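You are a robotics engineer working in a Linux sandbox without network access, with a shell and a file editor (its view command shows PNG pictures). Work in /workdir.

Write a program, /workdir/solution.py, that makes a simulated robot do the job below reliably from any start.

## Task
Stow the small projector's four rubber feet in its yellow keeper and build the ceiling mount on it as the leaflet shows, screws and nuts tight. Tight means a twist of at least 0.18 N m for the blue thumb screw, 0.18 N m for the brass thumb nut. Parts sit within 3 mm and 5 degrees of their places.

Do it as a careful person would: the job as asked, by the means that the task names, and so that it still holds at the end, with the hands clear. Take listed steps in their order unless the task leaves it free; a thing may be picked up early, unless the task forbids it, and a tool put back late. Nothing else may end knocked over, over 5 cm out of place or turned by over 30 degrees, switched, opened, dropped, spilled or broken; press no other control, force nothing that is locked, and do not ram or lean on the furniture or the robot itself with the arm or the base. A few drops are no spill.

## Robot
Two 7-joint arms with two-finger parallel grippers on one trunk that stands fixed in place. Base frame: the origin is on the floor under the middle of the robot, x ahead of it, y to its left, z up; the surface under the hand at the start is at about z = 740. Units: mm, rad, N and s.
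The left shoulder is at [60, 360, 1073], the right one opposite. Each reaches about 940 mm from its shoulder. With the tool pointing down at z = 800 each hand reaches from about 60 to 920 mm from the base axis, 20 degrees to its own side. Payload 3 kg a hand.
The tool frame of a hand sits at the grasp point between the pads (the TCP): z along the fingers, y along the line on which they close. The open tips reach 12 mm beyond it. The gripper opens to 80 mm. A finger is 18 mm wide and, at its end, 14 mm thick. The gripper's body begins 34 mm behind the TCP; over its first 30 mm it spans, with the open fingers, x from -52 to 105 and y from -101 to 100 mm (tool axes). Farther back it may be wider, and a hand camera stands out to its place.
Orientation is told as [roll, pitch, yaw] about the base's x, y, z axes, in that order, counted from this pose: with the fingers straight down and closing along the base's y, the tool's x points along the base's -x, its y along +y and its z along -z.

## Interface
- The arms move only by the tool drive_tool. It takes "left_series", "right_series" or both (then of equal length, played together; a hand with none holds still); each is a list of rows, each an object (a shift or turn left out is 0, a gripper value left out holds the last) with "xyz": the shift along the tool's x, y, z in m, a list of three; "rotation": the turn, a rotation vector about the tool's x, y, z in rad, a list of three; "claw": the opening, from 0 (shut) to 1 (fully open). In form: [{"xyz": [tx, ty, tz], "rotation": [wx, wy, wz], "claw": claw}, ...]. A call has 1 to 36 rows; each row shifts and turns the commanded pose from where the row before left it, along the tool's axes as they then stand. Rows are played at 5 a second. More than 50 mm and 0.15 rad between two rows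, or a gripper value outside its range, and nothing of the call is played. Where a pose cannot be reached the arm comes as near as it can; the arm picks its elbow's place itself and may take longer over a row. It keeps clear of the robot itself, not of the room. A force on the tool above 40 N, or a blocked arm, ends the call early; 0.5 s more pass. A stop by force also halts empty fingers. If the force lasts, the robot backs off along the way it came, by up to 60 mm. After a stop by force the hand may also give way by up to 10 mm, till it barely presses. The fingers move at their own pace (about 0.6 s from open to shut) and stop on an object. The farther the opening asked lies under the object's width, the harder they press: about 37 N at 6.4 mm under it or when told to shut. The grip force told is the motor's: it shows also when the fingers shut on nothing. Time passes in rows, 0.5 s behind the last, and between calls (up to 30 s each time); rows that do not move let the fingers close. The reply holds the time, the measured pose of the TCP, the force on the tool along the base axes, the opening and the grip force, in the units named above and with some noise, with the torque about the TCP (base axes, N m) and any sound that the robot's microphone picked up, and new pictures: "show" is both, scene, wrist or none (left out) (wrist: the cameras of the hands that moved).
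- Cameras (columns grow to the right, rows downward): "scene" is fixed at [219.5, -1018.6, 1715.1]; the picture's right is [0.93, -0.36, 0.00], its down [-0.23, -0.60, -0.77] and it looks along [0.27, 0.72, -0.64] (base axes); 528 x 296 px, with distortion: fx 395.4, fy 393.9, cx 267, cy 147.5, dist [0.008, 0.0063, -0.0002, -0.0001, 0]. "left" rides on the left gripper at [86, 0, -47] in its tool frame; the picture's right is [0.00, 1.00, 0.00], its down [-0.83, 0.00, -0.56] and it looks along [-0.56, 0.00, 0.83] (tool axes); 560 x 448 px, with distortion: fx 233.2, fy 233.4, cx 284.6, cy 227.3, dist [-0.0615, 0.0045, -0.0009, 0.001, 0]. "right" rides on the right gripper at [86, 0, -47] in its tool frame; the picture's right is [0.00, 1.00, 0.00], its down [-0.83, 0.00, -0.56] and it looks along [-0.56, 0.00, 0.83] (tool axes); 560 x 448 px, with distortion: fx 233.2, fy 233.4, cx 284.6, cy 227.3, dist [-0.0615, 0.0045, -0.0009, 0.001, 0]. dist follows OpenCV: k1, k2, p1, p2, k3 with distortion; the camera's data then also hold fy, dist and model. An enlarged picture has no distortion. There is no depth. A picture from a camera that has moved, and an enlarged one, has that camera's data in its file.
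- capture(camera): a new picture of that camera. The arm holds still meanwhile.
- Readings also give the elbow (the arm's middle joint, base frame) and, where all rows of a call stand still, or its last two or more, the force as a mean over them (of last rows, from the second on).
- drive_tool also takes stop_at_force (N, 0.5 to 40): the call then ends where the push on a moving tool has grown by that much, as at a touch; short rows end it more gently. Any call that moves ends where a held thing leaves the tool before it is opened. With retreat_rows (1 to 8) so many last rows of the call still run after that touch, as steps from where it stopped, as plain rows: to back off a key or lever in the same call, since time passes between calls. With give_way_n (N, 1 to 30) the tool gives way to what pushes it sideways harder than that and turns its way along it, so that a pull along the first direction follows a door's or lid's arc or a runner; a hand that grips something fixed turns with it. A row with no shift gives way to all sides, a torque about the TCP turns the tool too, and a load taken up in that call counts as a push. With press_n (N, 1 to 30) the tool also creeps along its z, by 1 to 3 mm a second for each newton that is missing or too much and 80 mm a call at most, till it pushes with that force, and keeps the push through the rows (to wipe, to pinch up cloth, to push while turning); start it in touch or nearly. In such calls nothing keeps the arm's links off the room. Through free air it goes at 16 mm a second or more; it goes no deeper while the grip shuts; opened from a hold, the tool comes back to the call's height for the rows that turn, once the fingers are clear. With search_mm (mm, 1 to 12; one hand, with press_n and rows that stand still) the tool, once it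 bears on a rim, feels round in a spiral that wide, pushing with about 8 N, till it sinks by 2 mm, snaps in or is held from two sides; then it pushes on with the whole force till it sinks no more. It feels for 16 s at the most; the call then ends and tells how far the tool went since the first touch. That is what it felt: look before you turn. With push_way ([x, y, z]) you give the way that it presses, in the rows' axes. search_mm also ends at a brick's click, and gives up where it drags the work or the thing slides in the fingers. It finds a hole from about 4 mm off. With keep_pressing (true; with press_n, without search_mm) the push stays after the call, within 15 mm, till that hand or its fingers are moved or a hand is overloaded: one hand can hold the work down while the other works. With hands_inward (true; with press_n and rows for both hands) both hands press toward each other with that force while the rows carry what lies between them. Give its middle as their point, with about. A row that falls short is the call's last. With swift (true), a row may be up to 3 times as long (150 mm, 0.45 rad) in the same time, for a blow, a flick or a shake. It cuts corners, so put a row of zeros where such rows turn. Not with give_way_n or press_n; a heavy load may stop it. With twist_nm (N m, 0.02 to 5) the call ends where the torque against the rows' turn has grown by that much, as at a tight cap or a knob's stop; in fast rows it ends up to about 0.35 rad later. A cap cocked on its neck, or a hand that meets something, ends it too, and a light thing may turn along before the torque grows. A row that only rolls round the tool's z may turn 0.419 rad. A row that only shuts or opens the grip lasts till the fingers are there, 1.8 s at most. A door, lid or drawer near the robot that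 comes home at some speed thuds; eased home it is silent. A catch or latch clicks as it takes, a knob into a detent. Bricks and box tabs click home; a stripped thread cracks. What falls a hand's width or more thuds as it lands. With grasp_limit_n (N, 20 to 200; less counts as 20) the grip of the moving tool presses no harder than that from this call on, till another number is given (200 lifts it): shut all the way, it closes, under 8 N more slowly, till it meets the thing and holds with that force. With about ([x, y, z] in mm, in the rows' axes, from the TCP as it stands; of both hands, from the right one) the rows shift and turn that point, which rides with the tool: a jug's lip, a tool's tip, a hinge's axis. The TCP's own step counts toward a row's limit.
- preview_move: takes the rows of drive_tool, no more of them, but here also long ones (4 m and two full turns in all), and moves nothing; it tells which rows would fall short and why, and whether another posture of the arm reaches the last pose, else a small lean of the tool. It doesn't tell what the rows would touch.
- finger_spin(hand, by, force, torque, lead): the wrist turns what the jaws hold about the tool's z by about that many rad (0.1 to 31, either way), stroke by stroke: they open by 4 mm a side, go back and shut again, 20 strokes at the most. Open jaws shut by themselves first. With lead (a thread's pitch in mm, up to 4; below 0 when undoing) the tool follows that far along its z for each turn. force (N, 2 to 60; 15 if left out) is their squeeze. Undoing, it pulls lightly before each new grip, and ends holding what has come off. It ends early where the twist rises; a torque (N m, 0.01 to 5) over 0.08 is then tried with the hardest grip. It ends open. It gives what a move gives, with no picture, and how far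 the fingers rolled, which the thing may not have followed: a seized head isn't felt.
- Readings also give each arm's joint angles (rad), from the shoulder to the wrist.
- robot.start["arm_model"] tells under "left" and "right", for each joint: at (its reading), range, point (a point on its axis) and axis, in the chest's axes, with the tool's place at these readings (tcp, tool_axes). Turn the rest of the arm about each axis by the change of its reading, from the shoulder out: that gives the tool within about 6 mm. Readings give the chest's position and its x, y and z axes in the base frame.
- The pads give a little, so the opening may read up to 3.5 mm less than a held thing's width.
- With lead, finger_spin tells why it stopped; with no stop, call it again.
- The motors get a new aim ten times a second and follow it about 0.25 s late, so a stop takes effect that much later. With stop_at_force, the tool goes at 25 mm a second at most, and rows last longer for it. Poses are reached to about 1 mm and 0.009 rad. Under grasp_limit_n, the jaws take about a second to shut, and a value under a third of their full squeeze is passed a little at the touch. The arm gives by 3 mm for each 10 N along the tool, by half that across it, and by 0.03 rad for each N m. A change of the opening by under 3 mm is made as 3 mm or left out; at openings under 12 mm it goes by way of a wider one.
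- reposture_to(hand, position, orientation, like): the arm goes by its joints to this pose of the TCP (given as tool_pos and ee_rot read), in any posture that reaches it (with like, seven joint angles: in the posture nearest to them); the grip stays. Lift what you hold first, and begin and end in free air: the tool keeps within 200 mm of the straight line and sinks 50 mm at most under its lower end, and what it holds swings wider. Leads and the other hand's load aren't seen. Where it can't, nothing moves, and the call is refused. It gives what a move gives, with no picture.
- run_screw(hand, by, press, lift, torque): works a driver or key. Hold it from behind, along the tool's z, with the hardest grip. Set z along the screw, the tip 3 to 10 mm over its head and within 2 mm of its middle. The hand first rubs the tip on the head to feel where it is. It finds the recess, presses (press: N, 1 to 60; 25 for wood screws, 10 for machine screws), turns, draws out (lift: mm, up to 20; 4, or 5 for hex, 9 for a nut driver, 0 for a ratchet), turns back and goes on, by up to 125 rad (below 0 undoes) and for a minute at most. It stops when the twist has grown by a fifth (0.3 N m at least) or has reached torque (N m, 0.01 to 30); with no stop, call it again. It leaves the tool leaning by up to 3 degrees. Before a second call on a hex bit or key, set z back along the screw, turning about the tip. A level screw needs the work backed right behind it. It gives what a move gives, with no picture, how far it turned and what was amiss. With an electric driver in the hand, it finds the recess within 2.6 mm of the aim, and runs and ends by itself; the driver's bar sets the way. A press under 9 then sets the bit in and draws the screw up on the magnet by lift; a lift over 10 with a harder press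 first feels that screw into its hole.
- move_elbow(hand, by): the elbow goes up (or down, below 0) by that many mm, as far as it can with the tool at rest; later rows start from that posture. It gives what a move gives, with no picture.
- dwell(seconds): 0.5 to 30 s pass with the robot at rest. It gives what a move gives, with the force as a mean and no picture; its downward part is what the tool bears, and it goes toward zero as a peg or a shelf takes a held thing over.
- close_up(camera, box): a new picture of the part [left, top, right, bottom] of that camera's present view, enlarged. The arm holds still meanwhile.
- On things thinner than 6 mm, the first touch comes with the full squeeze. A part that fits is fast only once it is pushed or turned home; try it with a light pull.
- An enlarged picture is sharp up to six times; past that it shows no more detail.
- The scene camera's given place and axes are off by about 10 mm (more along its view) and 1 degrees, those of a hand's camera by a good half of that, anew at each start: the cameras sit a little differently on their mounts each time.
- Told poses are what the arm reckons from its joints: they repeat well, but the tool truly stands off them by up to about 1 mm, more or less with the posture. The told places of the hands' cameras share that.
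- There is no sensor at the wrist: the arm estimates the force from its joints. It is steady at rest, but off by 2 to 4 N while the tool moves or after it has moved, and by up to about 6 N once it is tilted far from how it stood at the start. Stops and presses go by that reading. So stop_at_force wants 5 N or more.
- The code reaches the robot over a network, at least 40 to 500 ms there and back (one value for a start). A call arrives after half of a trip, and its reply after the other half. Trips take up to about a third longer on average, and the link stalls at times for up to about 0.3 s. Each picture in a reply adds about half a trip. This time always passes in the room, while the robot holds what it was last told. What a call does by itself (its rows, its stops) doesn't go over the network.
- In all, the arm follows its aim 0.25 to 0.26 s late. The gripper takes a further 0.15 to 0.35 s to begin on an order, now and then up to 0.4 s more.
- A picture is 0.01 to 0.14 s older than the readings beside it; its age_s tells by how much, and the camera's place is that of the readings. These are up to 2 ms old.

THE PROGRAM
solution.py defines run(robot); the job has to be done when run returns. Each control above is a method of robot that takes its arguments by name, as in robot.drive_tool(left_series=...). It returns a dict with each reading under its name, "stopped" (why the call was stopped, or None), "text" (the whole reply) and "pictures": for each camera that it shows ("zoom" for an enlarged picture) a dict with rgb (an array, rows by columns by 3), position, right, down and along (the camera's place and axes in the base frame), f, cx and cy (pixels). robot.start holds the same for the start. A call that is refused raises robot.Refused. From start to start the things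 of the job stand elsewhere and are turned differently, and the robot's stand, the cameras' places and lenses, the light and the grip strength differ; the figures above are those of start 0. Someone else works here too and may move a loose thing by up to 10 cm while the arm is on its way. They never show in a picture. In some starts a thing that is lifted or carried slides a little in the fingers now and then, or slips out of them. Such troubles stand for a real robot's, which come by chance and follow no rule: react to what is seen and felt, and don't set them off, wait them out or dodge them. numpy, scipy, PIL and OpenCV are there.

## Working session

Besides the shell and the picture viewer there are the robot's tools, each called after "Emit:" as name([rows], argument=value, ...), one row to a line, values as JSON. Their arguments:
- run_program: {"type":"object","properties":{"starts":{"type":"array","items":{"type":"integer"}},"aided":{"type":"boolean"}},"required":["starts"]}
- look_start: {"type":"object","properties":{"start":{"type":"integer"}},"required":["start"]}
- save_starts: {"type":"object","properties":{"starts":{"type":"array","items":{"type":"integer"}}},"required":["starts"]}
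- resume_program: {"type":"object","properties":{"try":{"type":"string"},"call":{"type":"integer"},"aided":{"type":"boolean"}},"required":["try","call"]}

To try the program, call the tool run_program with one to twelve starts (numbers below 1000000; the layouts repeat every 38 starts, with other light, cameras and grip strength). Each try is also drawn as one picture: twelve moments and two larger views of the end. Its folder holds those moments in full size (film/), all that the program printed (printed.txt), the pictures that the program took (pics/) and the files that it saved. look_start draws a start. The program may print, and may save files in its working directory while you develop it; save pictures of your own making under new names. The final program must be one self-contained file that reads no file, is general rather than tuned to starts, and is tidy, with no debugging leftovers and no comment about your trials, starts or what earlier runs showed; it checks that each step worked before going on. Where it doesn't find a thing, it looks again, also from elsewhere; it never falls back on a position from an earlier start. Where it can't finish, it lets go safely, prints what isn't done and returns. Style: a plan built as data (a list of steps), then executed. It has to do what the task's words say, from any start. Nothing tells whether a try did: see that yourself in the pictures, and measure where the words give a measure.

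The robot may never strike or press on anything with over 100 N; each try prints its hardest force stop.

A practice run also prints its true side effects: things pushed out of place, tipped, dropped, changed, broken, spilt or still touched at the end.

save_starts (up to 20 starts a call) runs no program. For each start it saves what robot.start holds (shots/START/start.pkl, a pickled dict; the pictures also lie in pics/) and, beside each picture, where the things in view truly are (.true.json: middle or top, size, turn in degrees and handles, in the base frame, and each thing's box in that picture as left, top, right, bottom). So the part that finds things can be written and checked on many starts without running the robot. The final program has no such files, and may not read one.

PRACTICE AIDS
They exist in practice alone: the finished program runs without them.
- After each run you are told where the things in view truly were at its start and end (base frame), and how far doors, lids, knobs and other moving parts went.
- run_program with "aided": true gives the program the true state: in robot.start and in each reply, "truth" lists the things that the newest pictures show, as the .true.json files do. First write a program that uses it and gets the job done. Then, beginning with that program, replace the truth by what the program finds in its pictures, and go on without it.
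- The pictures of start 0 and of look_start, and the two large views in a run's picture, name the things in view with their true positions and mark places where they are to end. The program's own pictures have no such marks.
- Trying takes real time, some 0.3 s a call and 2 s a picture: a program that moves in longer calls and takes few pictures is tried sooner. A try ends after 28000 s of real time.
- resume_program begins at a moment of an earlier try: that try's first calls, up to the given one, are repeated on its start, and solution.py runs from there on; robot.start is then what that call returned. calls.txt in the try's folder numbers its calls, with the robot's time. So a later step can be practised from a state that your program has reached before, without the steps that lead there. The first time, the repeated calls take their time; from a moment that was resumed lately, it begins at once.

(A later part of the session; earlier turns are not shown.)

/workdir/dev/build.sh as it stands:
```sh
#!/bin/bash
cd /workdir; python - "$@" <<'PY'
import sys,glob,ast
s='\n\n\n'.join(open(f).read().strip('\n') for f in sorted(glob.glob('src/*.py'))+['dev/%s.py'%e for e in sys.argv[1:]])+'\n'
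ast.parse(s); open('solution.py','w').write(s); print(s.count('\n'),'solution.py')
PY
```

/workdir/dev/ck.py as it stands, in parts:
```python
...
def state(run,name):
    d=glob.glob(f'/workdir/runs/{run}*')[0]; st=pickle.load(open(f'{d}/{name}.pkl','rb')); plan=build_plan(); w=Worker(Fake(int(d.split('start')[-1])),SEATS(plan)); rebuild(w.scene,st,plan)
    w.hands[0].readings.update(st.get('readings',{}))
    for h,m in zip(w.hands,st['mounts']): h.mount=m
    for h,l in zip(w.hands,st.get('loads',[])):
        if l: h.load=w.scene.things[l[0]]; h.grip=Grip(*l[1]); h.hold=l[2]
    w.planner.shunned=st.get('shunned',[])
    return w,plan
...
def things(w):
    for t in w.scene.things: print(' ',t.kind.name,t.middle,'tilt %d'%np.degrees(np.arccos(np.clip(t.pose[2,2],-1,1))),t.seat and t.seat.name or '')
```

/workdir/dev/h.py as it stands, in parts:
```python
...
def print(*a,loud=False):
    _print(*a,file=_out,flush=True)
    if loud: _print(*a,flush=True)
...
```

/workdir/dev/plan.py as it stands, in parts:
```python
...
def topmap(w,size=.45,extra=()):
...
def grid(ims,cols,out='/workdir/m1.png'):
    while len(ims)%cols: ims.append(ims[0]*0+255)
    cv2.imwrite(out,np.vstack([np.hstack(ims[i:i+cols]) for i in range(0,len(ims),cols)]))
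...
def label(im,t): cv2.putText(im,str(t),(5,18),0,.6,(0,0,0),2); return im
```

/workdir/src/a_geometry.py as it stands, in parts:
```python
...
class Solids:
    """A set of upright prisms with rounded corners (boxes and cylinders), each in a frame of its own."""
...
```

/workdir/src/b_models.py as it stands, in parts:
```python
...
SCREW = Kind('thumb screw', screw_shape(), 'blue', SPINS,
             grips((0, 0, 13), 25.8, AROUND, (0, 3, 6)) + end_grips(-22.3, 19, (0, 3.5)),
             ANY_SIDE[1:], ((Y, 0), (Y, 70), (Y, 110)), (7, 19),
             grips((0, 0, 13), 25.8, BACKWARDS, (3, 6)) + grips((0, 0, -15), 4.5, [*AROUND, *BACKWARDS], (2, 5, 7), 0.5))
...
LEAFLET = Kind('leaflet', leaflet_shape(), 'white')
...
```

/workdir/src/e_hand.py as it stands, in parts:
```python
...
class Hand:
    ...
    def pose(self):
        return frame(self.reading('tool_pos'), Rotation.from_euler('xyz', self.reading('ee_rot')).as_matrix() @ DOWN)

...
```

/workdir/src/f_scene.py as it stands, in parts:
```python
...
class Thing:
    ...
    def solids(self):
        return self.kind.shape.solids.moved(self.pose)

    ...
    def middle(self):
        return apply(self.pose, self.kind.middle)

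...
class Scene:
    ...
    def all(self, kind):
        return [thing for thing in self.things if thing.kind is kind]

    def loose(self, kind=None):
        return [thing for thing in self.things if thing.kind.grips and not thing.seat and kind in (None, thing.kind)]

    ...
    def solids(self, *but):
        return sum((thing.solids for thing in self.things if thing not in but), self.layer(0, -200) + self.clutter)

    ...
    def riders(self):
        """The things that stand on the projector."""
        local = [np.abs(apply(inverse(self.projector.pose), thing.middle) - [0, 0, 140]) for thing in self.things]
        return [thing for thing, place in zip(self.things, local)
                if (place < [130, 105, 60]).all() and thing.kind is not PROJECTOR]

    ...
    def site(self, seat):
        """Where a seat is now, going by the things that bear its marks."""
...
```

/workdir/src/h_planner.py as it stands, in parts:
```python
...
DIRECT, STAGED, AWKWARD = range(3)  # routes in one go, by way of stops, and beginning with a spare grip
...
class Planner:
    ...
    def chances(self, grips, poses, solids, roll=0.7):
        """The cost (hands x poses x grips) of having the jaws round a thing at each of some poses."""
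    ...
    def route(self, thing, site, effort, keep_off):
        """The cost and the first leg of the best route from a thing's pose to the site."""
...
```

View /workdir/runs/054_start102/film.png

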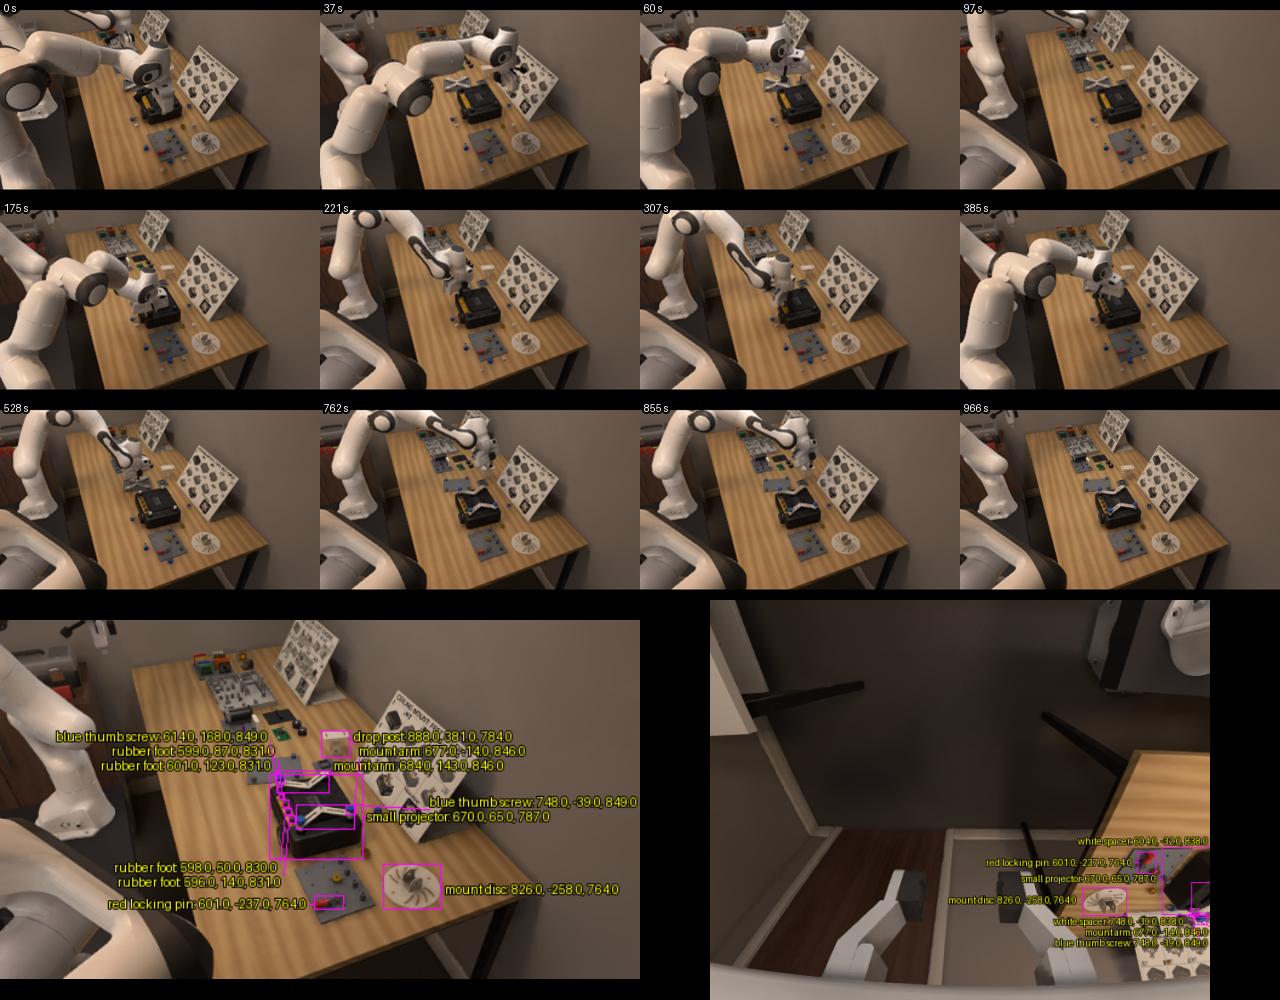

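```bash
cd /workdir && cat src/h_planner.py
```

```text
# ----------------------------------------------------------------------------------------------- planner

HOVER, LIFT = 70.0, 30.0
EASY_REACH = 765.0  # how far from its shoulder, seen from above, a hand still works well upright
OUTPOSTS = [(x, y, 0) for x, y in SOCKETS] + [(0, -165, 0)]  # where on the projector it has to: the sockets, and before the pin
TRAIL = 92.0  # the radius at which the projector's friction on the table acts
DIRECT, STAGED, AWKWARD = range(3)  # routes in one go, by way of stops, and beginning with a spare grip
Transfer = namedtuple('Transfer', 'thing hand grip source site final')
Pull = namedtuple('Pull', 'hand grip poses')


def cheapest_route(costs, to_site):
    """The total cost and the legs (from, to, choice) of the best route, given the cost of each choice at each node.

    Node 0 is the start. The route ends at node 1 if that is a site, else at any other node.
    """
    to_go = np.full(len(costs), np.inf)
    to_go[1:2 if to_site else None] = 0.0
    for _ in range(3 * to_site):
        to_go[2:] = (costs[2:] + (costs + to_go[:, None]).min(0)).min(1) + 3.0
    total, node, legs = (costs[0] + costs + to_go[:, None]).min(), 0, []
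    while np.isfinite(total) and to_go[node] > 0:
        legs.append((node, *np.unravel_index((costs[node] + costs + to_go[:, None]).argmin(), costs.shape)))
        node = legs[-1][1]
    return total, legs


class Planner:
    """Finds grips, stops on the way and paths that are within reach and clear of the scene."""

    def __init__(self, scene, hands):
        self.scene, self.hands = scene, hands
        self.shunned = []  # tool poses with which something went wrong

    @contextmanager
    def trying(self, tool):
        try:
            yield
        except Setback:
            self.shunned.append(tool)
            raise

    # grips and routes

    def chances(self, grips, poses, solids, roll=0.7):
        """The cost (hands x poses x grips) of having the jaws round a thing at each of some poses."""
        tools = (poses[:, None] @ np.array([grip.tool for grip in grips])).reshape(-1, 4, 4)
        lean, rolled = np.arccos(np.clip(-tools[:, 2, 2], -1, 1)), np.abs(tools[:, 2, 1])
        cost = np.tile([grip.cost for grip in grips], len(poses)) + 0.6 * lean ** 2 + 4 * rolled ** 2
        for tool in self.shunned:
            cost += 1.5 * np.exp(-(((tools - tool)[:, :3] / [0.9, 0.9, 0.9, 40]) ** 2).sum((1, 2)))
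        opened, shut = np.array([[finger_balls(grip.opening), finger_balls(grip.width)] for grip in grips]).swapaxes(0, 1)
        live = np.flatnonzero((lean < 1.62) & (rolled < roll))
        for spheres, least, easy in ((PALM[::9], 4, 4), (PALM, 4, 16), (opened, 0.7, 3), (shut, 0.7, 2)):
            room = solids.room(carried(tools[live], spheres if spheres.ndim == 2 else spheres[live % len(spheres)]), easy)
            cost[live] += 1.5 * ((easy - room) / easy) ** 2
            live = live[room >= least]
        costs = np.full((2, len(tools)), np.inf)
        for k, hand in enumerate(self.hands if len(live) else []):
            joints, strain = hand.arm.postures(tools[live])
            reached = np.isfinite(strain)
            room = solids.room(hand.arm.balls(joints[reached]), 10)
            costs[k, live[reached]] = np.where(room >= 10, cost[live[reached]] + strain[reached], np.inf)
        return costs.reshape(2, len(poses), -1)

    def can_grip(self, thing, solids):
        kind = thing.kind
        return any(np.isfinite(self.chances(grips, thing.pose @ kind.turns, solids)).any() for grips in (kind.grips, kind.spares))

    def stops(self, thing, solids, on_projector):
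        """Poses where a thing can be set down, to be gripped anew or to be out of the way."""
        scene, kind = self.scene, thing.kind
        free = scene.free[(scene.free[:, 2] > 0.8 * kind.radius) & scene.over_table(scene.free, 100)]
        upside_down = kind.round and bool(thing.pose[2, 2] < -0.6)
        topples = []  # poses from which it falls onto its side
        if kind is SCREW and upside_down:
            topples = [kind.resting(turn(Y, rad(115)))]
        elif kind is POST and np.abs(thing.pose[2, :2]).min() > 0.3:
            topples = [kind.resting(frame(axes=thing.pose[:3, :3]))]
        spots = np.c_[free[:, :2], np.full(len(free), scene.table + 15)]
        room = Solids(solids.poses[1:], solids.sizes[1:]).distance(spots)
        merit = np.minimum(room, 110 + kind.radius) - 0.08 * np.hypot(spots[:, 0] - 520, spots[:, 1])
        places = []
        while len(places) < 7 and merit.max(initial=-np.inf) > -np.inf:
            best = spots[merit.argmax()]
            merit[np.linalg.norm(spots - best, axis=1) < 90] = -np.inf
            places += [(shift(best[0], best[1], scene.table), kind.rests + topples)]
        if on_projector and kind in (NUT, SPACER, FOOT, POST, DISC):
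            ledges = [(x, y, DECK) for x, y in ((-45, 86), (0, 86), (45, 86), (-110, 0), (110, 0))]
            tops = [(0, 0, PLATEAU)] + ledges * kind.round
            places += [(scene.projector.pose @ shift(*top), kind.rests[:1 + 2 * upside_down]) for top in tops]
        found = []
        for place, rests in places:
            for rest in rests:
                count = 1 if kind.round and abs(rest[2, 2]) > 0.99 else 6 if kind is DISC else 12
                found += [place @ turn(Z, k * np.pi / 6) @ rest for k in range(count)]
        found = np.reshape(found, (-1, 4, 4))
        return found[solids.room(carried(shift(z=7) @ found, kind.balls), 6) >= 6]

    def choose(self, things, seat, keep_off=Solids()):
        """The best way to begin bringing one of the things to a seat (or just elsewhere, without one)."""
        site, found = seat and self.scene.site(seat), []
        for effort, enough in [(DIRECT, 0), (STAGED, 6), (AWKWARD, 12)][not seat:]:
            for thing in things:
                if min([cost for cost, _ in found], default=np.inf) > enough:
                    found += self.route(thing, site, effort, keep_off)
        if not found:
            raise Blocked(f'no way is found to move the {things[0].kind.name}')
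        return min(found, key=lambda way: way[0])[1]

    def route(self, thing, site, effort, keep_off):
        """The cost and the first leg of the best route from a thing's pose to the site."""
        kind, solids = thing.kind, self.scene.solids(thing)
        holder = next((hand for hand in self.hands if hand.load is thing), None)
        poses, extra = [pose @ kind.turns for pose in [thing.pose] + ([site.pose] if site else [])], []
        if holder:
            extra = [holder.grip._replace(tool=inverse(holder.hold))]
        elif effort == AWKWARD:
            cost = self.chances(kind.spares, poses[0], solids).min((0, 1))
            extra = [kind.spares[k] for k in np.argsort(cost)[:min(30, np.isfinite(cost).sum())]]
        grips = kind.grips + extra
        costs = [self.chances(grips, each, solids) for each in poses]
        if holder:
            costs[0][:] = np.inf
            costs[0][self.hands.index(holder), 0, -1] = 0
        if site:
            costs[1][..., [grip.spare for grip in grips]] = np.inf
        if not all(np.isfinite(each).any() for each in costs):
            return []
        stops = [] if effort == DIRECT else self.stops(thing, solids + keep_off, bool(site))
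        if len(stops):
            stops = stops[:, None] @ kind.turns[::2 if kind.round else 1]
            poses += list(stops)
            costs += np.split(self.chances(grips, stops.reshape(-1, 4, 4), solids, 0.4 if kind.round else 0.7), len(stops), 1)
        covered = solids.room(carried(frame(np.outer([0.3, 0.6, 1], LIFT * Z)) @ thing.pose, kind.balls), 0).min() < -1
        best = np.array([each.min(1).ravel() for each in costs])
        for _ in range(120):
            total, legs = cheapest_route(best, bool(site))
            transfers = []
            for first, last, choice in legs:
                k, g = divmod(choice, len(grips))
                turns = [costs[node][k, :, g].argmin() for node in (first, last)]
                source, target, final = poses[first][turns[0]], poses[last][turns[1]], bool(site) and last == 1
                end = site._replace(pose=target) if final else Site(target, -Z, 35.0 if holder and holder.askew else 2.0, [])
                transfers.append(Transfer(thing, self.hands[k], grips[g], source, end, final))
                flaw = self.flaw(transfers[-1], held=bool(holder) and first == 0)
                if flaw is not None:
                    node = (first, last)[flaw]
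                    costs[node][k, turns[flaw], g] = np.inf
                    best[node, choice] = costs[node][k, :, g].min()
                    break
            else:
                return [(total + 6 * covered, transfers[0])] if legs else []
        return []

    def flaw(self, transfer, held):
        """Which end of a transfer (0 or 1) the hand cannot come up to, if any."""
        end = 0
        with suppress(Blocked):
            if not held:
                self.hover(transfer.hand, transfer.source @ transfer.grip.tool, transfer.thing, transfer.grip.opening)
            end = 1
            self.hover(transfer.hand, transfer.site.pose @ transfer.grip.tool, transfer.thing, transfer.grip.opening)
            self.outlook(transfer, inverse(transfer.grip.tool), quick=True)
            return None
        return end

    def in_place(self, thing, grips, poses, roll=0):
        """The best hand, grip and pose for working on a seated thing; the hand can roll on by so many poses each way."""
        costs = self.chances(grips, poses, self.scene.solids(thing))
        costs = np.max([np.roll(costs, k, 1) for k in range(-roll, roll + 1)], 0)
        costs += np.array([np.linalg.norm(hand.pose[:3, 3] - thing.middle) / 600 for hand in self.hands])[:, None, None]
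        if not np.isfinite(costs.min()):
            raise Blocked(f'the {thing.kind.name} cannot be reached from above')
        k, variant, g = np.unravel_index(costs.argmin(), costs.shape)
        return self.hands[k], grips[g], poses[variant]

    def along_axis(self, thing):
        poses = frame(self.scene.site(thing.seat).pose[:3, 3]) @ SPINS
        return self.in_place(thing, [grip for grip in thing.kind.grips if grip.square], poses, 3 * bool(thing.seat.pitch))

    def across_leg(self, screw):
        arm = self.scene.anchor(screw.seat.clamps)
        pose = self.scene.site(arm.seat).pose
        return self.in_place(arm, LEG_GRIPS[np.sign(apply(inverse(pose), screw.middle)[1])], pose[None])

    # making room

    def make_room(self, things, need, deep=True):
        """A transfer or a pull that leads towards need(thing) no longer being blocked for one of the things."""
        scene = self.scene

        def possible(thing, without, pose=None):
            with scene.supposing([other for other in without if other is not thing], pose), suppress(Blocked):
                return bool(need(thing))
            return False

        movable = scene.loose()
        for thing in things:
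            near = [other for other in scene.loose() if other is not thing
                    and (thing.gap_to(other) < 170 or other in scene.riders())]
            if near and possible(thing, near):
                for other in sorted(near, key=thing.gap_to, reverse=True):
                    if len(near) > 1 and possible(thing, [each for each in near if each is not other]):
                        near.remove(other)
                with suppress(Blocked):
                    return self.set_aside(near, Solids(), deep)
                movable = [other for other in movable if other not in near]
        if not deep or any(possible(thing, movable) for thing in things):
            raise Blocked(f'the {things[0].kind.name} is hemmed in')
        return self.drag(lambda pose: any(possible(thing, movable, pose) for thing in things))

    def set_aside(self, things, keep_off, deep=True, far=False):
        """A move towards having one of the things elsewhere: deep allows clearing others away, far even a pull."""
        try:
            return self.choose(things, None, keep_off)
        except Blocked:
            if not deep:
                raise
        return self.make_room(things, lambda thing: self.choose([thing], None, keep_off), deep=far)

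    def stretch(self, pose):
        """How far the hands have to reach for the work on the projector if it has this pose."""
        shoulders = np.array([hand.arm.shoulder for hand in self.hands])
        return np.linalg.norm((apply(pose, OUTPOSTS)[:, None] - shoulders)[..., :2], axis=-1).min(1).max()

    def pulls(self):
        """Straight pulls on a socket: each with its cost, the socket, the projector's poses and the loose things in its way."""
        scene, start = self.scene, self.scene.projector.pose
        others = [thing for thing in scene.things if thing is not scene.projector and thing not in scene.riders()]
        for k, socket in enumerate(np.c_[SOCKETS, np.zeros(4)]):
            for angle in rad(np.arange(-100, 101, 20)):
                step, poses = 10 * rotation(Z, angle) @ unit(start[:3, :3] @ socket), [start]
                for _ in range(18):
                    lever, pivot = poses[-1][:3, :3] @ socket, apply(poses[-1], socket)
                    spin = np.cross(lever, step)[2] / (TRAIL ** 2 + lever @ lever)
                    poses.append(frame(pivot + step) @ turn(Z, spin) @ frame(-pivot) @ poses[-1])
                flanks = carried(np.array(poses), FLANKS)
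                gaps = np.array([thing.solids.room(flanks, 10) for thing in others])
                hit = np.maximum.accumulate(gaps < gaps[:, :1] - 1.5, axis=1)
                for n in range(2, len(poses), 2):
                    swept = [thing for thing, flag in zip(others, hit[:, n]) if flag]
                    if not all(thing.kind.grips for thing in swept) or not scene.over_table(flanks[n], 10).all():
                        break
                    strain = max(self.stretch(poses[n]) - EASY_REACH, 0) / 12
                    yield n / 10 + len(swept) + 3 * apart(start, poses[n])[1] + strain, k, poses[:n + 1], swept

    def drag(self, good):
        """The next move towards having the projector at a pose that is good, if need be by a zigzag of pulls."""
        start = self.scene.projector.pose
        with suppress(Blocked):
            return self.drag_once(good)
        if any(good(shift(-back) @ start) for back in (70, 140)):
            for gain in (50, 30, 12):
                with suppress(Blocked):
                    return self.drag_once(lambda pose: pose[0, 3] < start[0, 3] - gain)
        raise Blocked('no way is found to make room')

    def drag_once(self, good):
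        """A pull that leaves the projector at a pose that is good, or a move that clears the way for it."""
        scene, stuck = self.scene, []
        for _, socket, poses, swept in sorted(self.pulls(), key=lambda pull: pull[0]):
            if any(set(things) <= set(swept) for things in stuck) or not good(poses[-1]):
                continue
            costs = 0
            for pose in poses[0], poses[-1]:
                with scene.supposing(swept, pose):
                    costs = costs + self.chances(SOCKET_GRIPS[socket], pose[None], scene.solids())[:, 0]
            for k, g in zip(*np.unravel_index(np.argsort(costs, axis=None)[:8], costs.shape)):
                hand, grip = self.hands[k], SOCKET_GRIPS[socket][g]
                if not np.isfinite(costs[k, g]) or self.follow(
                        hand, hand.arm.posture(poses[0] @ grip.tool), [pose @ grip.tool for pose in poses]) is None:
                    continue
                if not swept:
                    return Pull(hand, grip, poses)
                with suppress(Blocked):
                    return self.set_aside(swept, sum((PROJECTOR.shape.solids.moved(pose) for pose in poses[::-4]), Solids()))
                stuck.append(swept)
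                break
        raise Blocked('no single pull will do')

    # paths

    def room(self, hand, joints, solids, gap, load=None, most=30.0):
        """The narrowest gap to the scene for each posture of an arm, with a load (kind and hold) if it has one."""
        tools = hand.arm.tool(joints)
        spheres = [carried(tools, np.vstack([PALM, finger_balls(gap)])), hand.arm.balls(joints)]
        if load:
            spheres.append(carried(tools @ load[1], load[0].balls))
        return solids.room(np.hstack(spheres), most)

    def require_room(self, hand, tool, thing):
        """Make sure that the hand, as it is, can go on to a tool pose and touches nothing there but the thing."""
        joints = self.follow(hand, hand.joints, [tool])
        if joints is None or self.room(hand, joints, self.scene.solids(thing), hand.gap)[0] < -0.8:
            raise Blocked(f'there is no room for the hand at the {thing.kind.name}')

    def lift(self, thing):
        """The straight move that gets a thing clear of what it lies on or sticks in."""
        ways = LIFT * np.array([Z, 2 * Z] + [2 * thing.pose[:3, 2]] * (thing.kind is PIN and thing in self.scene.riders()))
        return ways[self.scene.solids(thing).room(carried(frame(ways) @ thing.pose, thing.kind.balls), 5).argmax()]

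    def follow(self, hand, joints, poses):
        """Postures near the given one for some poses, or None where one is out of reach."""
        found, cost = hand.arm.postures(np.array(poses), joints, 2.0)
        return found if np.isfinite(cost).all() and np.abs(found - joints).max() < 1.3 else None

    def paths(self, hand, goal):
        """Lists of postures, the simplest first, that lead the hand to the goal posture with room to spare."""
        solids = self.scene.solids(hand.load) + self.scene.unknown
        load = hand.load and (hand.load.kind, hand.hold)
        start = hand.joints
        ends = self.room(hand, np.array([start, goal]), solids, hand.gap, load)

        def raised(joints, height):
            pose = hand.arm.tool(joints)
            rise = self.scene.table + height - pose[2, 3]
            if rise < 25:
                return []
            inward = unit((hand.arm.shoulder - pose[:3, 3]) * [1, 1, 0])
            found, cost = hand.arm.postures(frame(rise * Z + inward * [[0], [0.3 * rise], [rise]]) @ pose, joints, 1.0)
            return list(found[np.isfinite(cost)][:1])

        def freed(joints, room):
            pose = hand.arm.tool(joints)
            lines = unit(np.array([-pose[:3, 2], Z, Z + X, Z - X, Z + Y, Z - Y, -X]))[:, None] * np.arange(10, 61, 10)[:, None]
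            found, cost = hand.arm.postures(frame(lines.reshape(-1, 3)) @ pose, joints, 2.0)
            gain = np.where(np.isfinite(cost), self.room(hand, found, solids, hand.gap, load) - room, -np.inf)
            gain = gain.reshape(-1, 6).sum(1)
            return [found[6 * gain.argmax() + 5]] if room < 20 and gain.max() > 0 else []

        def detours(first, last):
            yield []
            for height in (170, 250, 340):
                up, down = raised(first, height), raised(last, height)
                yield from (down, up, up + down)
            middle = np.r_[hand.ready[:6], (first[6] + last[6]) / 2]
            for between_them in (raised((first + last) / 2, 400), [middle], [np.r_[middle[:6], first[6]], middle]):
                yield up + between_them + down
            for swing in np.outer([0.2, 0.4], np.eye(7)[1]):  # the whole arm goes up from the shoulder
                yield from ([first - swing] + down, up + [last - swing], [first - swing, last - swing])

        def ways():
            yield from ([start] + way + [goal] for way in detours(start, goal))
            out, back = [start] + freed(start, ends[0]), freed(goal, ends[1]) + [goal]
            if len(out + back) > 2:
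                yield from (out + way + back for way in detours(out[-1], back[0]))

        narrow = []
        for way in ways():
            way = self.subdivided(hand, way)
            joints = np.vstack([np.linspace(a, b, 2 + int(np.abs(b - a).max() / 0.04)) for a, b in zip(way, way[1:])])
            places = hand.arm.tool(joints)[:, :3, 3]
            away = np.linalg.norm(places - places[[0, -1], None], axis=2)
            wanted, least = (np.minimum(most, (ends[:, None] - 1 + rise * away).min(0)) for most, rise in ((25, 0.25), (5, 0.05)))
            room = self.room(hand, joints, solids, hand.gap, load)
            if (room >= wanted).all():
                yield way[1:]
            elif (room >= least).all():
                narrow.append((np.maximum(wanted - room, 0).sum(), way[1:]))
        yield from (way for _, way in sorted(narrow, key=lambda entry: entry[0]))

    def subdivided(self, hand, way):
        """The same path with more postures where the tool would stray far from a straight line."""
        if len(way) > 2:
            return self.subdivided(hand, way[:2]) + self.subdivided(hand, way[1:])[1:]
        places = hand.arm.tool(np.linspace(*way, 9))[:, :3, 3]
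        stray = np.linalg.norm(places - np.linspace(places[0], places[-1], 9), axis=1).max()
        if stray < 150 and places[:, 2].min() > places[[0, -1], 2].min() - 35 and np.abs(way[1] - way[0]).max() < 2.6:
            return way
        return self.subdivided(hand, [way[0], (way[0] + way[1]) / 2, way[1]])

    def hover(self, hand, tool, thing=None, opening=0.0):
        """The posture from which the hand goes straight on to a tool pose; with a thing, that line has to be clear."""
        way = self.follow(hand, hand.arm.posture(tool), [tool @ shift(z=-back) for back in np.linspace(HOVER, 10, 5)])
        if way is None or thing and self.room(hand, way, self.scene.solids(thing), opening).min() < 0.5:
            raise Blocked('no clear way down')
        return way[0]

    def outlook(self, transfer, hold, quick=False):
        """A posture near the transfer's site from which the camera sees its marks and the hand goes straight on."""
        thing, hand, site, gap = transfer.thing, transfer.hand, transfer.site, transfer.grip.width
        solids = self.scene.solids(thing)
        first = frame(-(site.depth + 8) * site.way) @ site.pose @ inverse(hold)
        offsets = [(up, back, side) for up in (15, 40, 70) for back in (0, 50, 100) for side in (0, 50, 100)]
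        poses = np.array([shift(z=up) @ first @ shift(x=-side, z=-back) for up, back, side in offsets])
        found, cost = hand.arm.postures(poses, hand.arm.posture(site.pose @ inverse(hold)), 1.0)
        cost = cost + np.linalg.norm(poses[:, :3, 3] - first[:3, 3], axis=1) / 40
        for mark in [] if quick else site.marks:
            ring = np.c_[circle(*mark[:2], 8)[::9], np.full(8, mark[2])]
            for k in np.flatnonzero(np.isfinite(cost)):
                camera = poses[k] @ hand.mount
                hiding = hand_solids(gap).moved(poses[k]) + thing.kind.shape.solids.moved(poses[k] @ hold)
                local = apply(inverse(camera), ring)
                seen = (hiding + solids.near(camera[:3, 3], 250)).hits(camera[:3, 3], ring) > 0.9
                cost[k] += 15 * (1 - (seen & (np.abs(local[:, :2]) < local[:, 2:] * [0.95, 0.75]).all(1)).mean())
        for k in np.argsort(cost)[:np.isfinite(cost).sum()]:
            way = self.follow(hand, found[k], [between(poses[k], first, share) for share in (0, 0.25, 0.5, 0.75, 1)])
            if way is not None and (self.room(hand, way, solids, gap, (thing.kind, hold)) > [8, 4, 3, 2, 0]).all():
                return found[k]
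        raise Blocked('no clear way in')

    def viewpoints(self, hand, point, distances, count, avoid):
        """Postures, as unlike as can be, from which the hand's camera faces a point."""
        options = [(yaw, pitch, back) for yaw in range(-180, 180, 30) for pitch in (10, 35, 55) for back in distances]
        facing = frame(axes=DOWN @ hand.mount[:3, :3])
        level = np.arccos(hand.mount[2, 2])
        cameras = np.array([frame(point) @ turn(Z, rad(yaw)) @ turn(Y, level - rad(pitch)) @ facing @ shift(z=-back)
                            for yaw, pitch, back in options])
        joints, cost = hand.arm.postures(cameras @ inverse(hand.mount))
        solids = self.scene.solids(hand.load)
        usable = (cost < 2.5) & (self.room(hand, joints, solids + self.scene.unknown + avoid, 80) > 12)
        hidden = [solids.hits(camera[:3, 3], point[None] + 10 * Z)[0] < 0.9 for camera in cameras]
        traits = np.c_[cameras[:, :3, :3].reshape(-1, 9), np.array(options)[:, 2] / 110]
        merit, cost, chosen = np.where(usable, 9 - cost, -np.inf), np.where(usable, 0.2 * cost + hidden, 0), []
        while len(chosen) < min(count, usable.sum()):
            chosen.append((merit - cost).argmax())
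            merit = np.minimum(merit, np.linalg.norm(traits - traits[chosen[-1]], axis=1))
            merit[chosen[-1]] = -np.inf
        return [joints[k] for k in sorted(chosen, key=lambda k: joints[k, 6])]
```

```bash
cd /workdir && bash dev/build.sh >/dev/null; head -22 runs/054_start102/log.txt | cut -c1-170 | tail -9; grep -n -A6 "STEP 10" runs/054_start102/log.txt | cut -c1-150; cat > dev/t.py <<'EOF'
exec(open('/workdir/dev/plan.py').read())
import time
ims=[]
for n in ('ck1','ck10','sb2'):
    w,plan=state('054_start102',n); ims.append(label(topmap(w),n))
    sc=w.scene; s=[t for t in sc.loose(SCREW) if t.middle[0]>800][0]
    print(n,s.middle,s.pose[:3,2])
    for name,so in (('all',sc.solids(s)),('noproj',sc.solids(s,sc.projector,*sc.riders())),('noleaf',sc.solids(s,*sc.all(LEAFLET)))):
        print('  ',name,[np.isfinite(w.planner.chances(g,s.pose@SCREW.turns,so)).sum() for g in (SCREW.grips,SCREW.spares)])
    for e in (DIRECT,STAGED,AWKWARD):
        t=time.time(); r=w.planner.route(s,None if e else sc.site(plan[20].seat),e,Solids()); print('   route',e,r and r[0][0],time.time()-t)
things(w)
grid(ims,3)
EOF
python dev/t.py; sed -n '/^def rim_grips/,/^$/p;/^def grips/,/^$/p' src/b_models.py; grep -n "SCREW" src/b_models.py
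```

```text
  find#11 spacer x4 60v 3s 0.84(824,-124,749 0°) 0.82(670,-310,749 0°) 0.81(528,-2,750 0°) 0.76(547,-328,750 0°)
== checkpoint step 1 call 124 t 154.6 cpu 38
STEP 1 draw_near 
 PULL right [702.77  95.86 740.24] -> [678.1   64.37 740.24] 0 deg cpu 39
  fit#1 measure_projector projector ok sup 0.73/0.79 n 502 d [0.41 0.78 0.26] rot 0.0
   gap 25.4 grip 41.0
  fit#2 locate_projector projector ok sup 0.66 n 1402 d [ 1.05 -0.06 -1.56] rot 0.5
   projector moved by 2.5
== checkpoint step 2 call 155 t 209.1 cpu 41
107:STEP 10 gather 
108-== checkpoint step 11 call 292 t 385.5 cpu 58
109-STEP 11 place spacer 1 in its socket
110-   sits False out -90.30 aside 115.50 angle 0.3
111- transfer spacer right [ 671. -310.  749.] -> [746. -40. 830.] final lean [0, 0] w 16.7  cpu 59
112-  fit#39 sight spacer ok sup 0.43/0.85 n 173 d [1.2  0.76 0.56] rot 0.5
113-   gap 15.4 grip 41.4
ck1 [872.3   18.43 753.07] [0.48 0.88 0.01]
   all [np.int64(0), np.int64(0)]
   noproj [np.int64(2), np.int64(21)]
   noleaf [np.int64(0), np.int64(0)]
   route 0 [] 0.07601714134216309
   route 1 [] 0.005831480026245117
   route 2 [] 0.07138323783874512
ck10 [872.3   18.43 753.07] [0.48 0.88 0.01]
   all [np.int64(0), np.int64(0)]
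   noproj [np.int64(2), np.int64(21)]
   noleaf [np.int64(0), np.int64(0)]
   route 0 [] 0.07990503311157227
   route 1 [] 0.005507230758666992
   route 2 [] 0.06438064575195312
sb2 [872.3   18.43 753.07] [0.48 0.88 0.01]
   all [np.int64(0), np.int64(0)]
   noproj [np.int64(2), np.int64(21)]
   noleaf [np.int64(0), np.int64(0)]
   route 0 [] 0.07624268531799316
   route 1 [] 0.007054805755615234
   route 2 [] 0.06933760643005371
  projector [668.86  65.3  787.7 ] tilt 0 
  rubber foot [594.85  15.12 831.01] tilt 0 rubber foot 4 in the keeper
  rubber foot [596.75  51.07 831.02] tilt 0 rubber foot 3 in the keeper
  rubber foot [600.53 122.97 831.03] tilt 0 rubber foot 1 in the keeper
  rubber foot [598.64  87.02 831.03] tilt 0 rubber foot 2 in the keeper
  leaflet [993.4   79.53 872.75] tilt 1 
  mount disc [ 825.87 -257.98  763.96] tilt 0 
  mount arm [676.19 -13.68 846.49] tilt 0 arm 1 on its spacers
  mount arm [683.63 142.79 846.49] tilt 0 arm 2 on its spacers
  drop post [887.97 381.07 783.34] tilt 0 
  screw tray [ 636.21 -184.46  756.8 ] tilt 0 
  arm tray [655.88 374.68 752.09] tilt 0 
  post stand [824.93 325.89 748.63] tilt 0 
  locking pin [ 600.28 -237.23  764.99] tilt 88 
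  thumb screw [603.32 -32.71 850.02] tilt 0 thumb screw 2 in its socket
  thumb screw [872.3   18.43 753.07] tilt 89 
  thumb screw [746.25 -39.43 850.12] tilt 0 thumb screw 1 in its socket
  thumb screw [612.93 168.39 850.24] tilt 1 thumb screw 3 in its socket
  thumb nut [ 649.39 -172.18  757.21] tilt 2 
  thumb nut [ 765.07 -110.45  748.34] tilt 1 
  spacer [613.26 168.15 839.32] tilt 0 spacer 3 in its socket
  spacer [746.48 -39.1  839.21] tilt 0 spacer 1 in its socket
  spacer [756.69 160.93 839.22] tilt 0 spacer 4 in its socket
  spacer [602.86 -32.33 839.21] tilt 0 spacer 2 in its socket
def grips(centre, width, angles, backs=(0,), cost=0.0, about=FIXED, square=True):
    """Grips that close along y on a centre: they lean about y by the angles and may be drawn back a little."""
    return [Grip(frame(centre) @ spun @ turn(Y, rad(angle)) @ frame(axes=DOWN) @ shift(z=-PAD_MIDDLE - back), width, width + 9,
                 cost + (back / 8) ** 2, square and angle == 0) for spun in about for angle in angles for back in backs]

230:SCREW = Kind('thumb screw', screw_shape(), 'blue', SPINS,
259:SCREW_TRAY = Kind('screw tray', screw_tray_shape(), 'grey')
263:STOCK = {LEAFLET: 1, DISC: 1, ARM: 2, POST: 1, SCREW_TRAY: 1, ARM_TRAY: 1, STAND: 1, PIN: 1, SCREW: 4, NUT: 2, SPACER: 4,
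```

```bash
cd /workdir && sed -n '1,200p' src/b_models.py
```

```text
# ------------------------------------------------------------------------------------------------ models

SOCKETS = [(100, 72), (100, -72), (-100, -72), (-100, 72)]
RINGS = [(x, -82.4) for x in (-54, -18, 18, 54)]
DECK, PLATEAU, RING_FLOOR, SOCKET_FLOOR = 80.0, 88.0, 82.0, 89.0
ARM_TOP, DISC_TOP, STUD_X = 108.0, 111.0, 56.0
CHEEK, PIN_HEIGHT = 18.6, 27.0
SPINS = turn(Z, np.arange(24) * np.pi / 12)
HALVES, FIXED = SPINS[::12], SPINS[:1]


def keeper_shape():
    shape = Shape(1.5).box((-69, -95.4, RING_FLOOR - 0.5), (69, -69.4, RING_FLOOR), foot=False)
    for x, y in RINGS:
        shape.lathe([(11.77, 0), (11.77, 5.8), (9.68, 5.8), (9.68, 5)], shift(x, y, RING_FLOOR), solid=False)
        shape.add(cylinder(11.77, 0, 5.8, shift(x, y, RING_FLOOR)))
    return shape


def projector_shape():
    shape = keeper_shape().add(block((-130, -105, 0), (130, 105, DECK - 3), 14),
                               block((-126, -101, DECK - 3), (126, 101, DECK), 14),
                               block((-77.5, -56, DECK), (77.5, 56, PLATEAU), 10),
                               cylinder(35, 105, 127, shift(72, 0, 42) @ turn(X, np.pi / 2)))
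    for x, y in SOCKETS:
        shape.lathe([(13.4, DECK), (12.75, 93.8, 0.6), (9.8, 93.8), (9.8, 93)], shift(x, y), solid=False)
        shape.add(cylinder(12.75, DECK, SOCKET_FLOOR, shift(x, y)))
        for k in range(8):
            shape.add(block((9.3, -4.5, SOCKET_FLOOR), (12.3, 4.5, 94), 0, shift(x, y) @ turn(Z, k * np.pi / 4)))
        for radius in (4.8, 2.65):
            shape.wall(circle(x, y, radius), SOCKET_FLOOR, 89.3, hole=True, foot=False)
    return shape


def foot_shape():
    return Shape(1.0).lathe([(0, 0), (8.2, 0, 1.5), (8.2, 16.8, 2.0), (0, 16.8)])


def spacer_shape():
    return Shape(1.0).lathe([(2.75, 1), (2.75, 0), (8.28, 0, 1.2), (8.28, 16.1), (5.4, 16.1), (4.65, 18.6),
                             (2.75, 18.6), (2.75, 17.6)])


def screw_shape():
    return Shape(1.0).lathe([(0, -22.3), (1.7, -22.3), (2.25, -21.4), (2.25, 0), (8.4, 0), (8.4, 2.1), (4.9, 2.1), (4.9, 7),
                             (12.7, 7, 0.9), (12.7, 19, 0.9), (0, 19)])


def nut_shape():
    return Shape(1.0).lathe([(3, 1), (3, 0), (7.2, 0), (7.2, 5.4), (13.05, 5.4), (12.55, 15.9), (3, 15.9), (3, 15)])


def pin_shape():
    return Shape(1.0).lathe([(0, -46), (1.7, -46), (3.55, -42), (3.55, 0), (9, 0), (9, 3), (7.45, 7), (7.45, 22),
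                             (9, 26), (9, 29), (8, 30), (0, 30)])


def arm_shape():
    hole, width = np.array([44.0, 72.0]), 11.5
    a, quarter = np.arctan2(hole[1], hole[0]), np.pi / 2
    shape = Shape(1.5).wall(np.vstack([arc(hole[0], -hole[1], width, -a - quarter, quarter - a), [[width / np.sin(a), 0]],
                                       arc(*hole, width, a - quarter, a + quarter),
                                       arc(0, 0, width, a + quarter, 3 * quarter - a)]), -3, 0)
    for side in (-1, 1):
        end = hole * [1, side]
        shape.wall(circle(*end, 6), -3, 0, hole=True).wall(slot([0.24 * end, 0.75 * end], 2.6), -3, 0, hole=True)
        shape.add(block((-width, -width, -3), (np.hypot(*hole) + width, width, 0), width, turn(Z, side * a)))
    return shape.lathe([(2.95, 0), (2.95, 14.7), (2.35, 15.5), (0, 15.5)]).add(block((-5, -7, -20), (5, 7, -3)))


def disc_shape():
    shape = Shape(2.0).lathe([(0, -3), (75, -3), (75, 0), (0, 0)])
    for half in (np.eye(4), turn(Z, np.pi)):
        cheek = half @ turn(X, np.pi / 2)
        shape.wall(circle(STUD_X, 0, 4.3), -3, 0, half, hole=True)
        shape.wall(np.vstack([[[-18.5, 0], [18.5, 0]], arc(0, 27, 18.5, 0, np.pi)]), 15.7, CHEEK, cheek)
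        shape.wall(circle(0, PIN_HEIGHT, 4.5), 15.7, CHEEK, cheek, hole=True)
        shape.add(block((-18.5, 0, 15.7), (18.5, 27, CHEEK), 0, cheek), cylinder(18.5, 15.7, CHEEK, cheek @ shift(y=27)))
        shape.box((15.7, -15.7, 0), (18.5, 15.7, 12), at=half)
        radii = np.linspace(36.3, 63, 9)
        for middle in (52, 78, 104, 130):
            a = rad(middle - 0.72 * (radii - 49.5))
            shape.wall(slot(np.c_[radii * np.cos(a), radii * np.sin(a)], 2.95), -3, 0, half, hole=True)
    return shape


def post_shape():
    shape = Shape(2.0).box((-45, -25, 77), (45, 25, 88), 7).box((-14.8, -14.8, 0), (14.8, 14.8, 77))
    for x in (-32, 32):
        shape.wall(slot([(x, -9), (x, 9)], 3.5), 77, 88, hole=True)
    return shape.wall(circle(0, 0, 4.6), -14.8, 14.8, shift(z=PIN_HEIGHT) @ turn(X, np.pi / 2), hole=True)


def screw_tray_shape():
    shape = Shape(3.0).box((-76.2, -95.1, 0), (76.2, 95.1, 7))
    for y in (-69, -23, 23, 69):
        shape.lathe([(7.3, 7), (7.3, 32.2), (3.4, 32.2), (3.4, 31)], shift(48.4, y)).add(cylinder(2.5, 7, 12, shift(1, y)))
    return shape.add(cylinder(2.5, 7, 12, shift(-49, 23)), cylinder(2.5, 7, 12, shift(-49, 69)),
                     block((-34, -63, 7), (-11, -42, 26)))


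def arm_tray_shape():
    shape = Shape(3.0).box((-94.8, -71.8, 0), (94.8, 71.8, 6.2))
    for x, y in rectangle(72, 57.7):
        shape.lathe([(8.8, 6.2), (8.8, 24), (5.2, 24), (5.2, 26.6), (0, 26.6)], shift(x, y))
    return shape


def stand_shape():
    shape = Shape(2.0).box((-35, -35, 0), (35, 35, 6.3)).wall(rectangle(18.4, 18.4), 6.3, 17.4, foot=False)
    return shape.wall(rectangle(16, 16), 6.3, 17.4, hole=True, foot=False).add(
        *(block((16, -18.4, 6.3), (18.4, 18.4, 17.4), 0, side) for side in SPINS[::6]))


def leaflet_shape():
    board = turn(Y, rad(27))
    return Shape(6.0).wall(rectangle(150, 212) + [150, 0], -1, 0, board @ turn(Y, -np.pi / 2), foot=False).add(
        block((0, -212, 0), (6, 212, 300), 0, board))


def balls(low, high, radius):
    """Spheres (x, y, z, radius) that line a box from inside."""
    steps = [np.linspace(a + radius, b - radius, int(np.ceil((b - a - 2 * radius) / (1.5 * radius))) + 1)
             for a, b in zip(low, high)]
    index = np.indices([len(s) for s in steps]).reshape(3, -1).T
    index = index[((index == 0) | (index == index.max(0))).any(1)]
    return np.c_[np.array([s[k] for s, k in zip(steps, index.T)]).T, np.full(len(index), radius)]


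FINGER_BOXES = [((-8.8, 0, -6), (8.8, 14, 12.2), 3.5), ((-10, 3, -22), (10, 21, -6), 6), ((-11, 5, -36), (11, 27, -20), 7)]
FINGER = np.vstack([balls(*box) for box in FINGER_BOXES])
PALM = np.vstack([balls((-26, -102, -58), (26, 102, -34), 12), balls((-32, -102, -102), (32, 102, -50), 22),
                  balls((-54, -18, -82), (-26, 18, -44), 12), balls((68, -24, -70), (107, 24, -29), 12),
                  [[38, 0, -76, 18], [58, 0, -66, 18], [0, 0, -120, 48], [0, 0, -160, 50], [0, 0, -215, 55]]])


def finger_balls(gap):
    return np.vstack([(FINGER + [0, gap / 2, 0, 0]) * [1, side, 1, 1] for side in (1, -1)])


def hand_solids(gap):
    """What hides the view of the hand's own camera."""
    return sum((block(low, high, 0, turn(Z, half) @ shift(y=gap / 2)) for low, high, _ in FINGER_BOXES
                for half in (0, np.pi)), block((-26, -102, -100), (26, 102, -34)))


PAD_MIDDLE, TIP = 3.4, 12.2  # along the tool's z
TO_LENS = unit([86, 0, -50])  # from the pads, in the tool's axes
Grip = namedtuple('Grip', 'tool width opening cost square spare', defaults=[False, False])


def grips(centre, width, angles, backs=(0,), cost=0.0, about=FIXED, square=True):
    """Grips that close along y on a centre: they lean about y by the angles and may be drawn back a little."""
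    return [Grip(frame(centre) @ spun @ turn(Y, rad(angle)) @ frame(axes=DOWN) @ shift(z=-PAD_MIDDLE - back), width, width + 9,
                 cost + (back / 8) ** 2, square and angle == 0) for spun in about for angle in angles for back in backs]


def head_on(tool):
    """Whether the camera looks along a turned part that the tool holds, so that its tilt doesn't show."""
    return tool[2, :3] @ TO_LENS > 0.92


class Kind:
    """What all things of one sort share: shape, colour, symmetries, grips and the ways to lie.

    leans: how it rests on a level surface; tilts: how else it may be found; painted: the heights between which it
    has its colour; holds: the grips to try (a kind without any stands level on the table); spares: more grips, only
    to get it out of an awkward place.
    """

    def __init__(self, name, shape, colour, turns=FIXED, holds=(), leans=((Y, 0),), tilts=(), painted=(-99, 130), spares=()):
        self.name, self.shape, self.colour, self.turns = name, shape, colour, turns
        self.round = len(turns) > 2
        self.grips = [grip._replace(cost=grip.cost + 3 * (self.round and head_on(grip.tool))) for grip in self.fitting(holds)]
        self.spares = self.fitting(self.varied([*holds, *spares], 1500)) if holds else []
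        self.proof = 0.62 if holds else 0.5  # the merit from which a find counts
        corners = shape.solids.hulls().reshape(-1, 3)
        self.middle = (corners.min(0) + corners.max(0)) / 2
        self.radius = np.linalg.norm(corners - self.middle, axis=1).max()
        self.rests = [self.resting(turn(axis, rad(angle))) for axis, angle in leans]
        leans = np.array([turn(axis, rad(angle)) for axis, angle in [*leans, *tilts]])
        self.attitudes = (SPINS[:, None] @ leans).reshape(-1, 4, 4)
        low, high = corners.min(0), corners.max(0)
        margin, count = 6 + self.radius / 20, int(np.clip(2 * self.radius, 60, 240))
        points = np.random.default_rng(0).uniform(low - margin, high + margin, (30000, 3))
        distance = shape.solids.distance(points)
        skin = np.vstack([shape.edges[::1 + len(shape.edges) // 80, :3], points[np.abs(distance + 0.3) < 0.3][:30]])
        self.balls = np.c_[skin, np.zeros(len(skin))]
        distance = np.maximum(distance, np.maximum(painted[0] - points[:, 2], points[:, 2] - painted[1]))
        self.inner = points[distance < -0.4][:count]  # points that have its colour, and points around it that don't
        if high[2] - low[2] < 50 and not self.round:
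            points[:, 2] = np.median(self.inner[:, 2])
            distance = shape.solids.distance(points)
        self.outer = points[(distance > 3) & (distance < margin)][:count]

    def fitting(self, holds):
        """The grips in which the open hand is clear of the thing itself."""
        spheres = [carried(grip.tool[None], np.vstack([PALM, finger_balls(grip.opening)])) for grip in holds]
        return list(compress(holds, self.shape.solids.room(np.vstack(spheres), 2) > 1)) if holds else []
```

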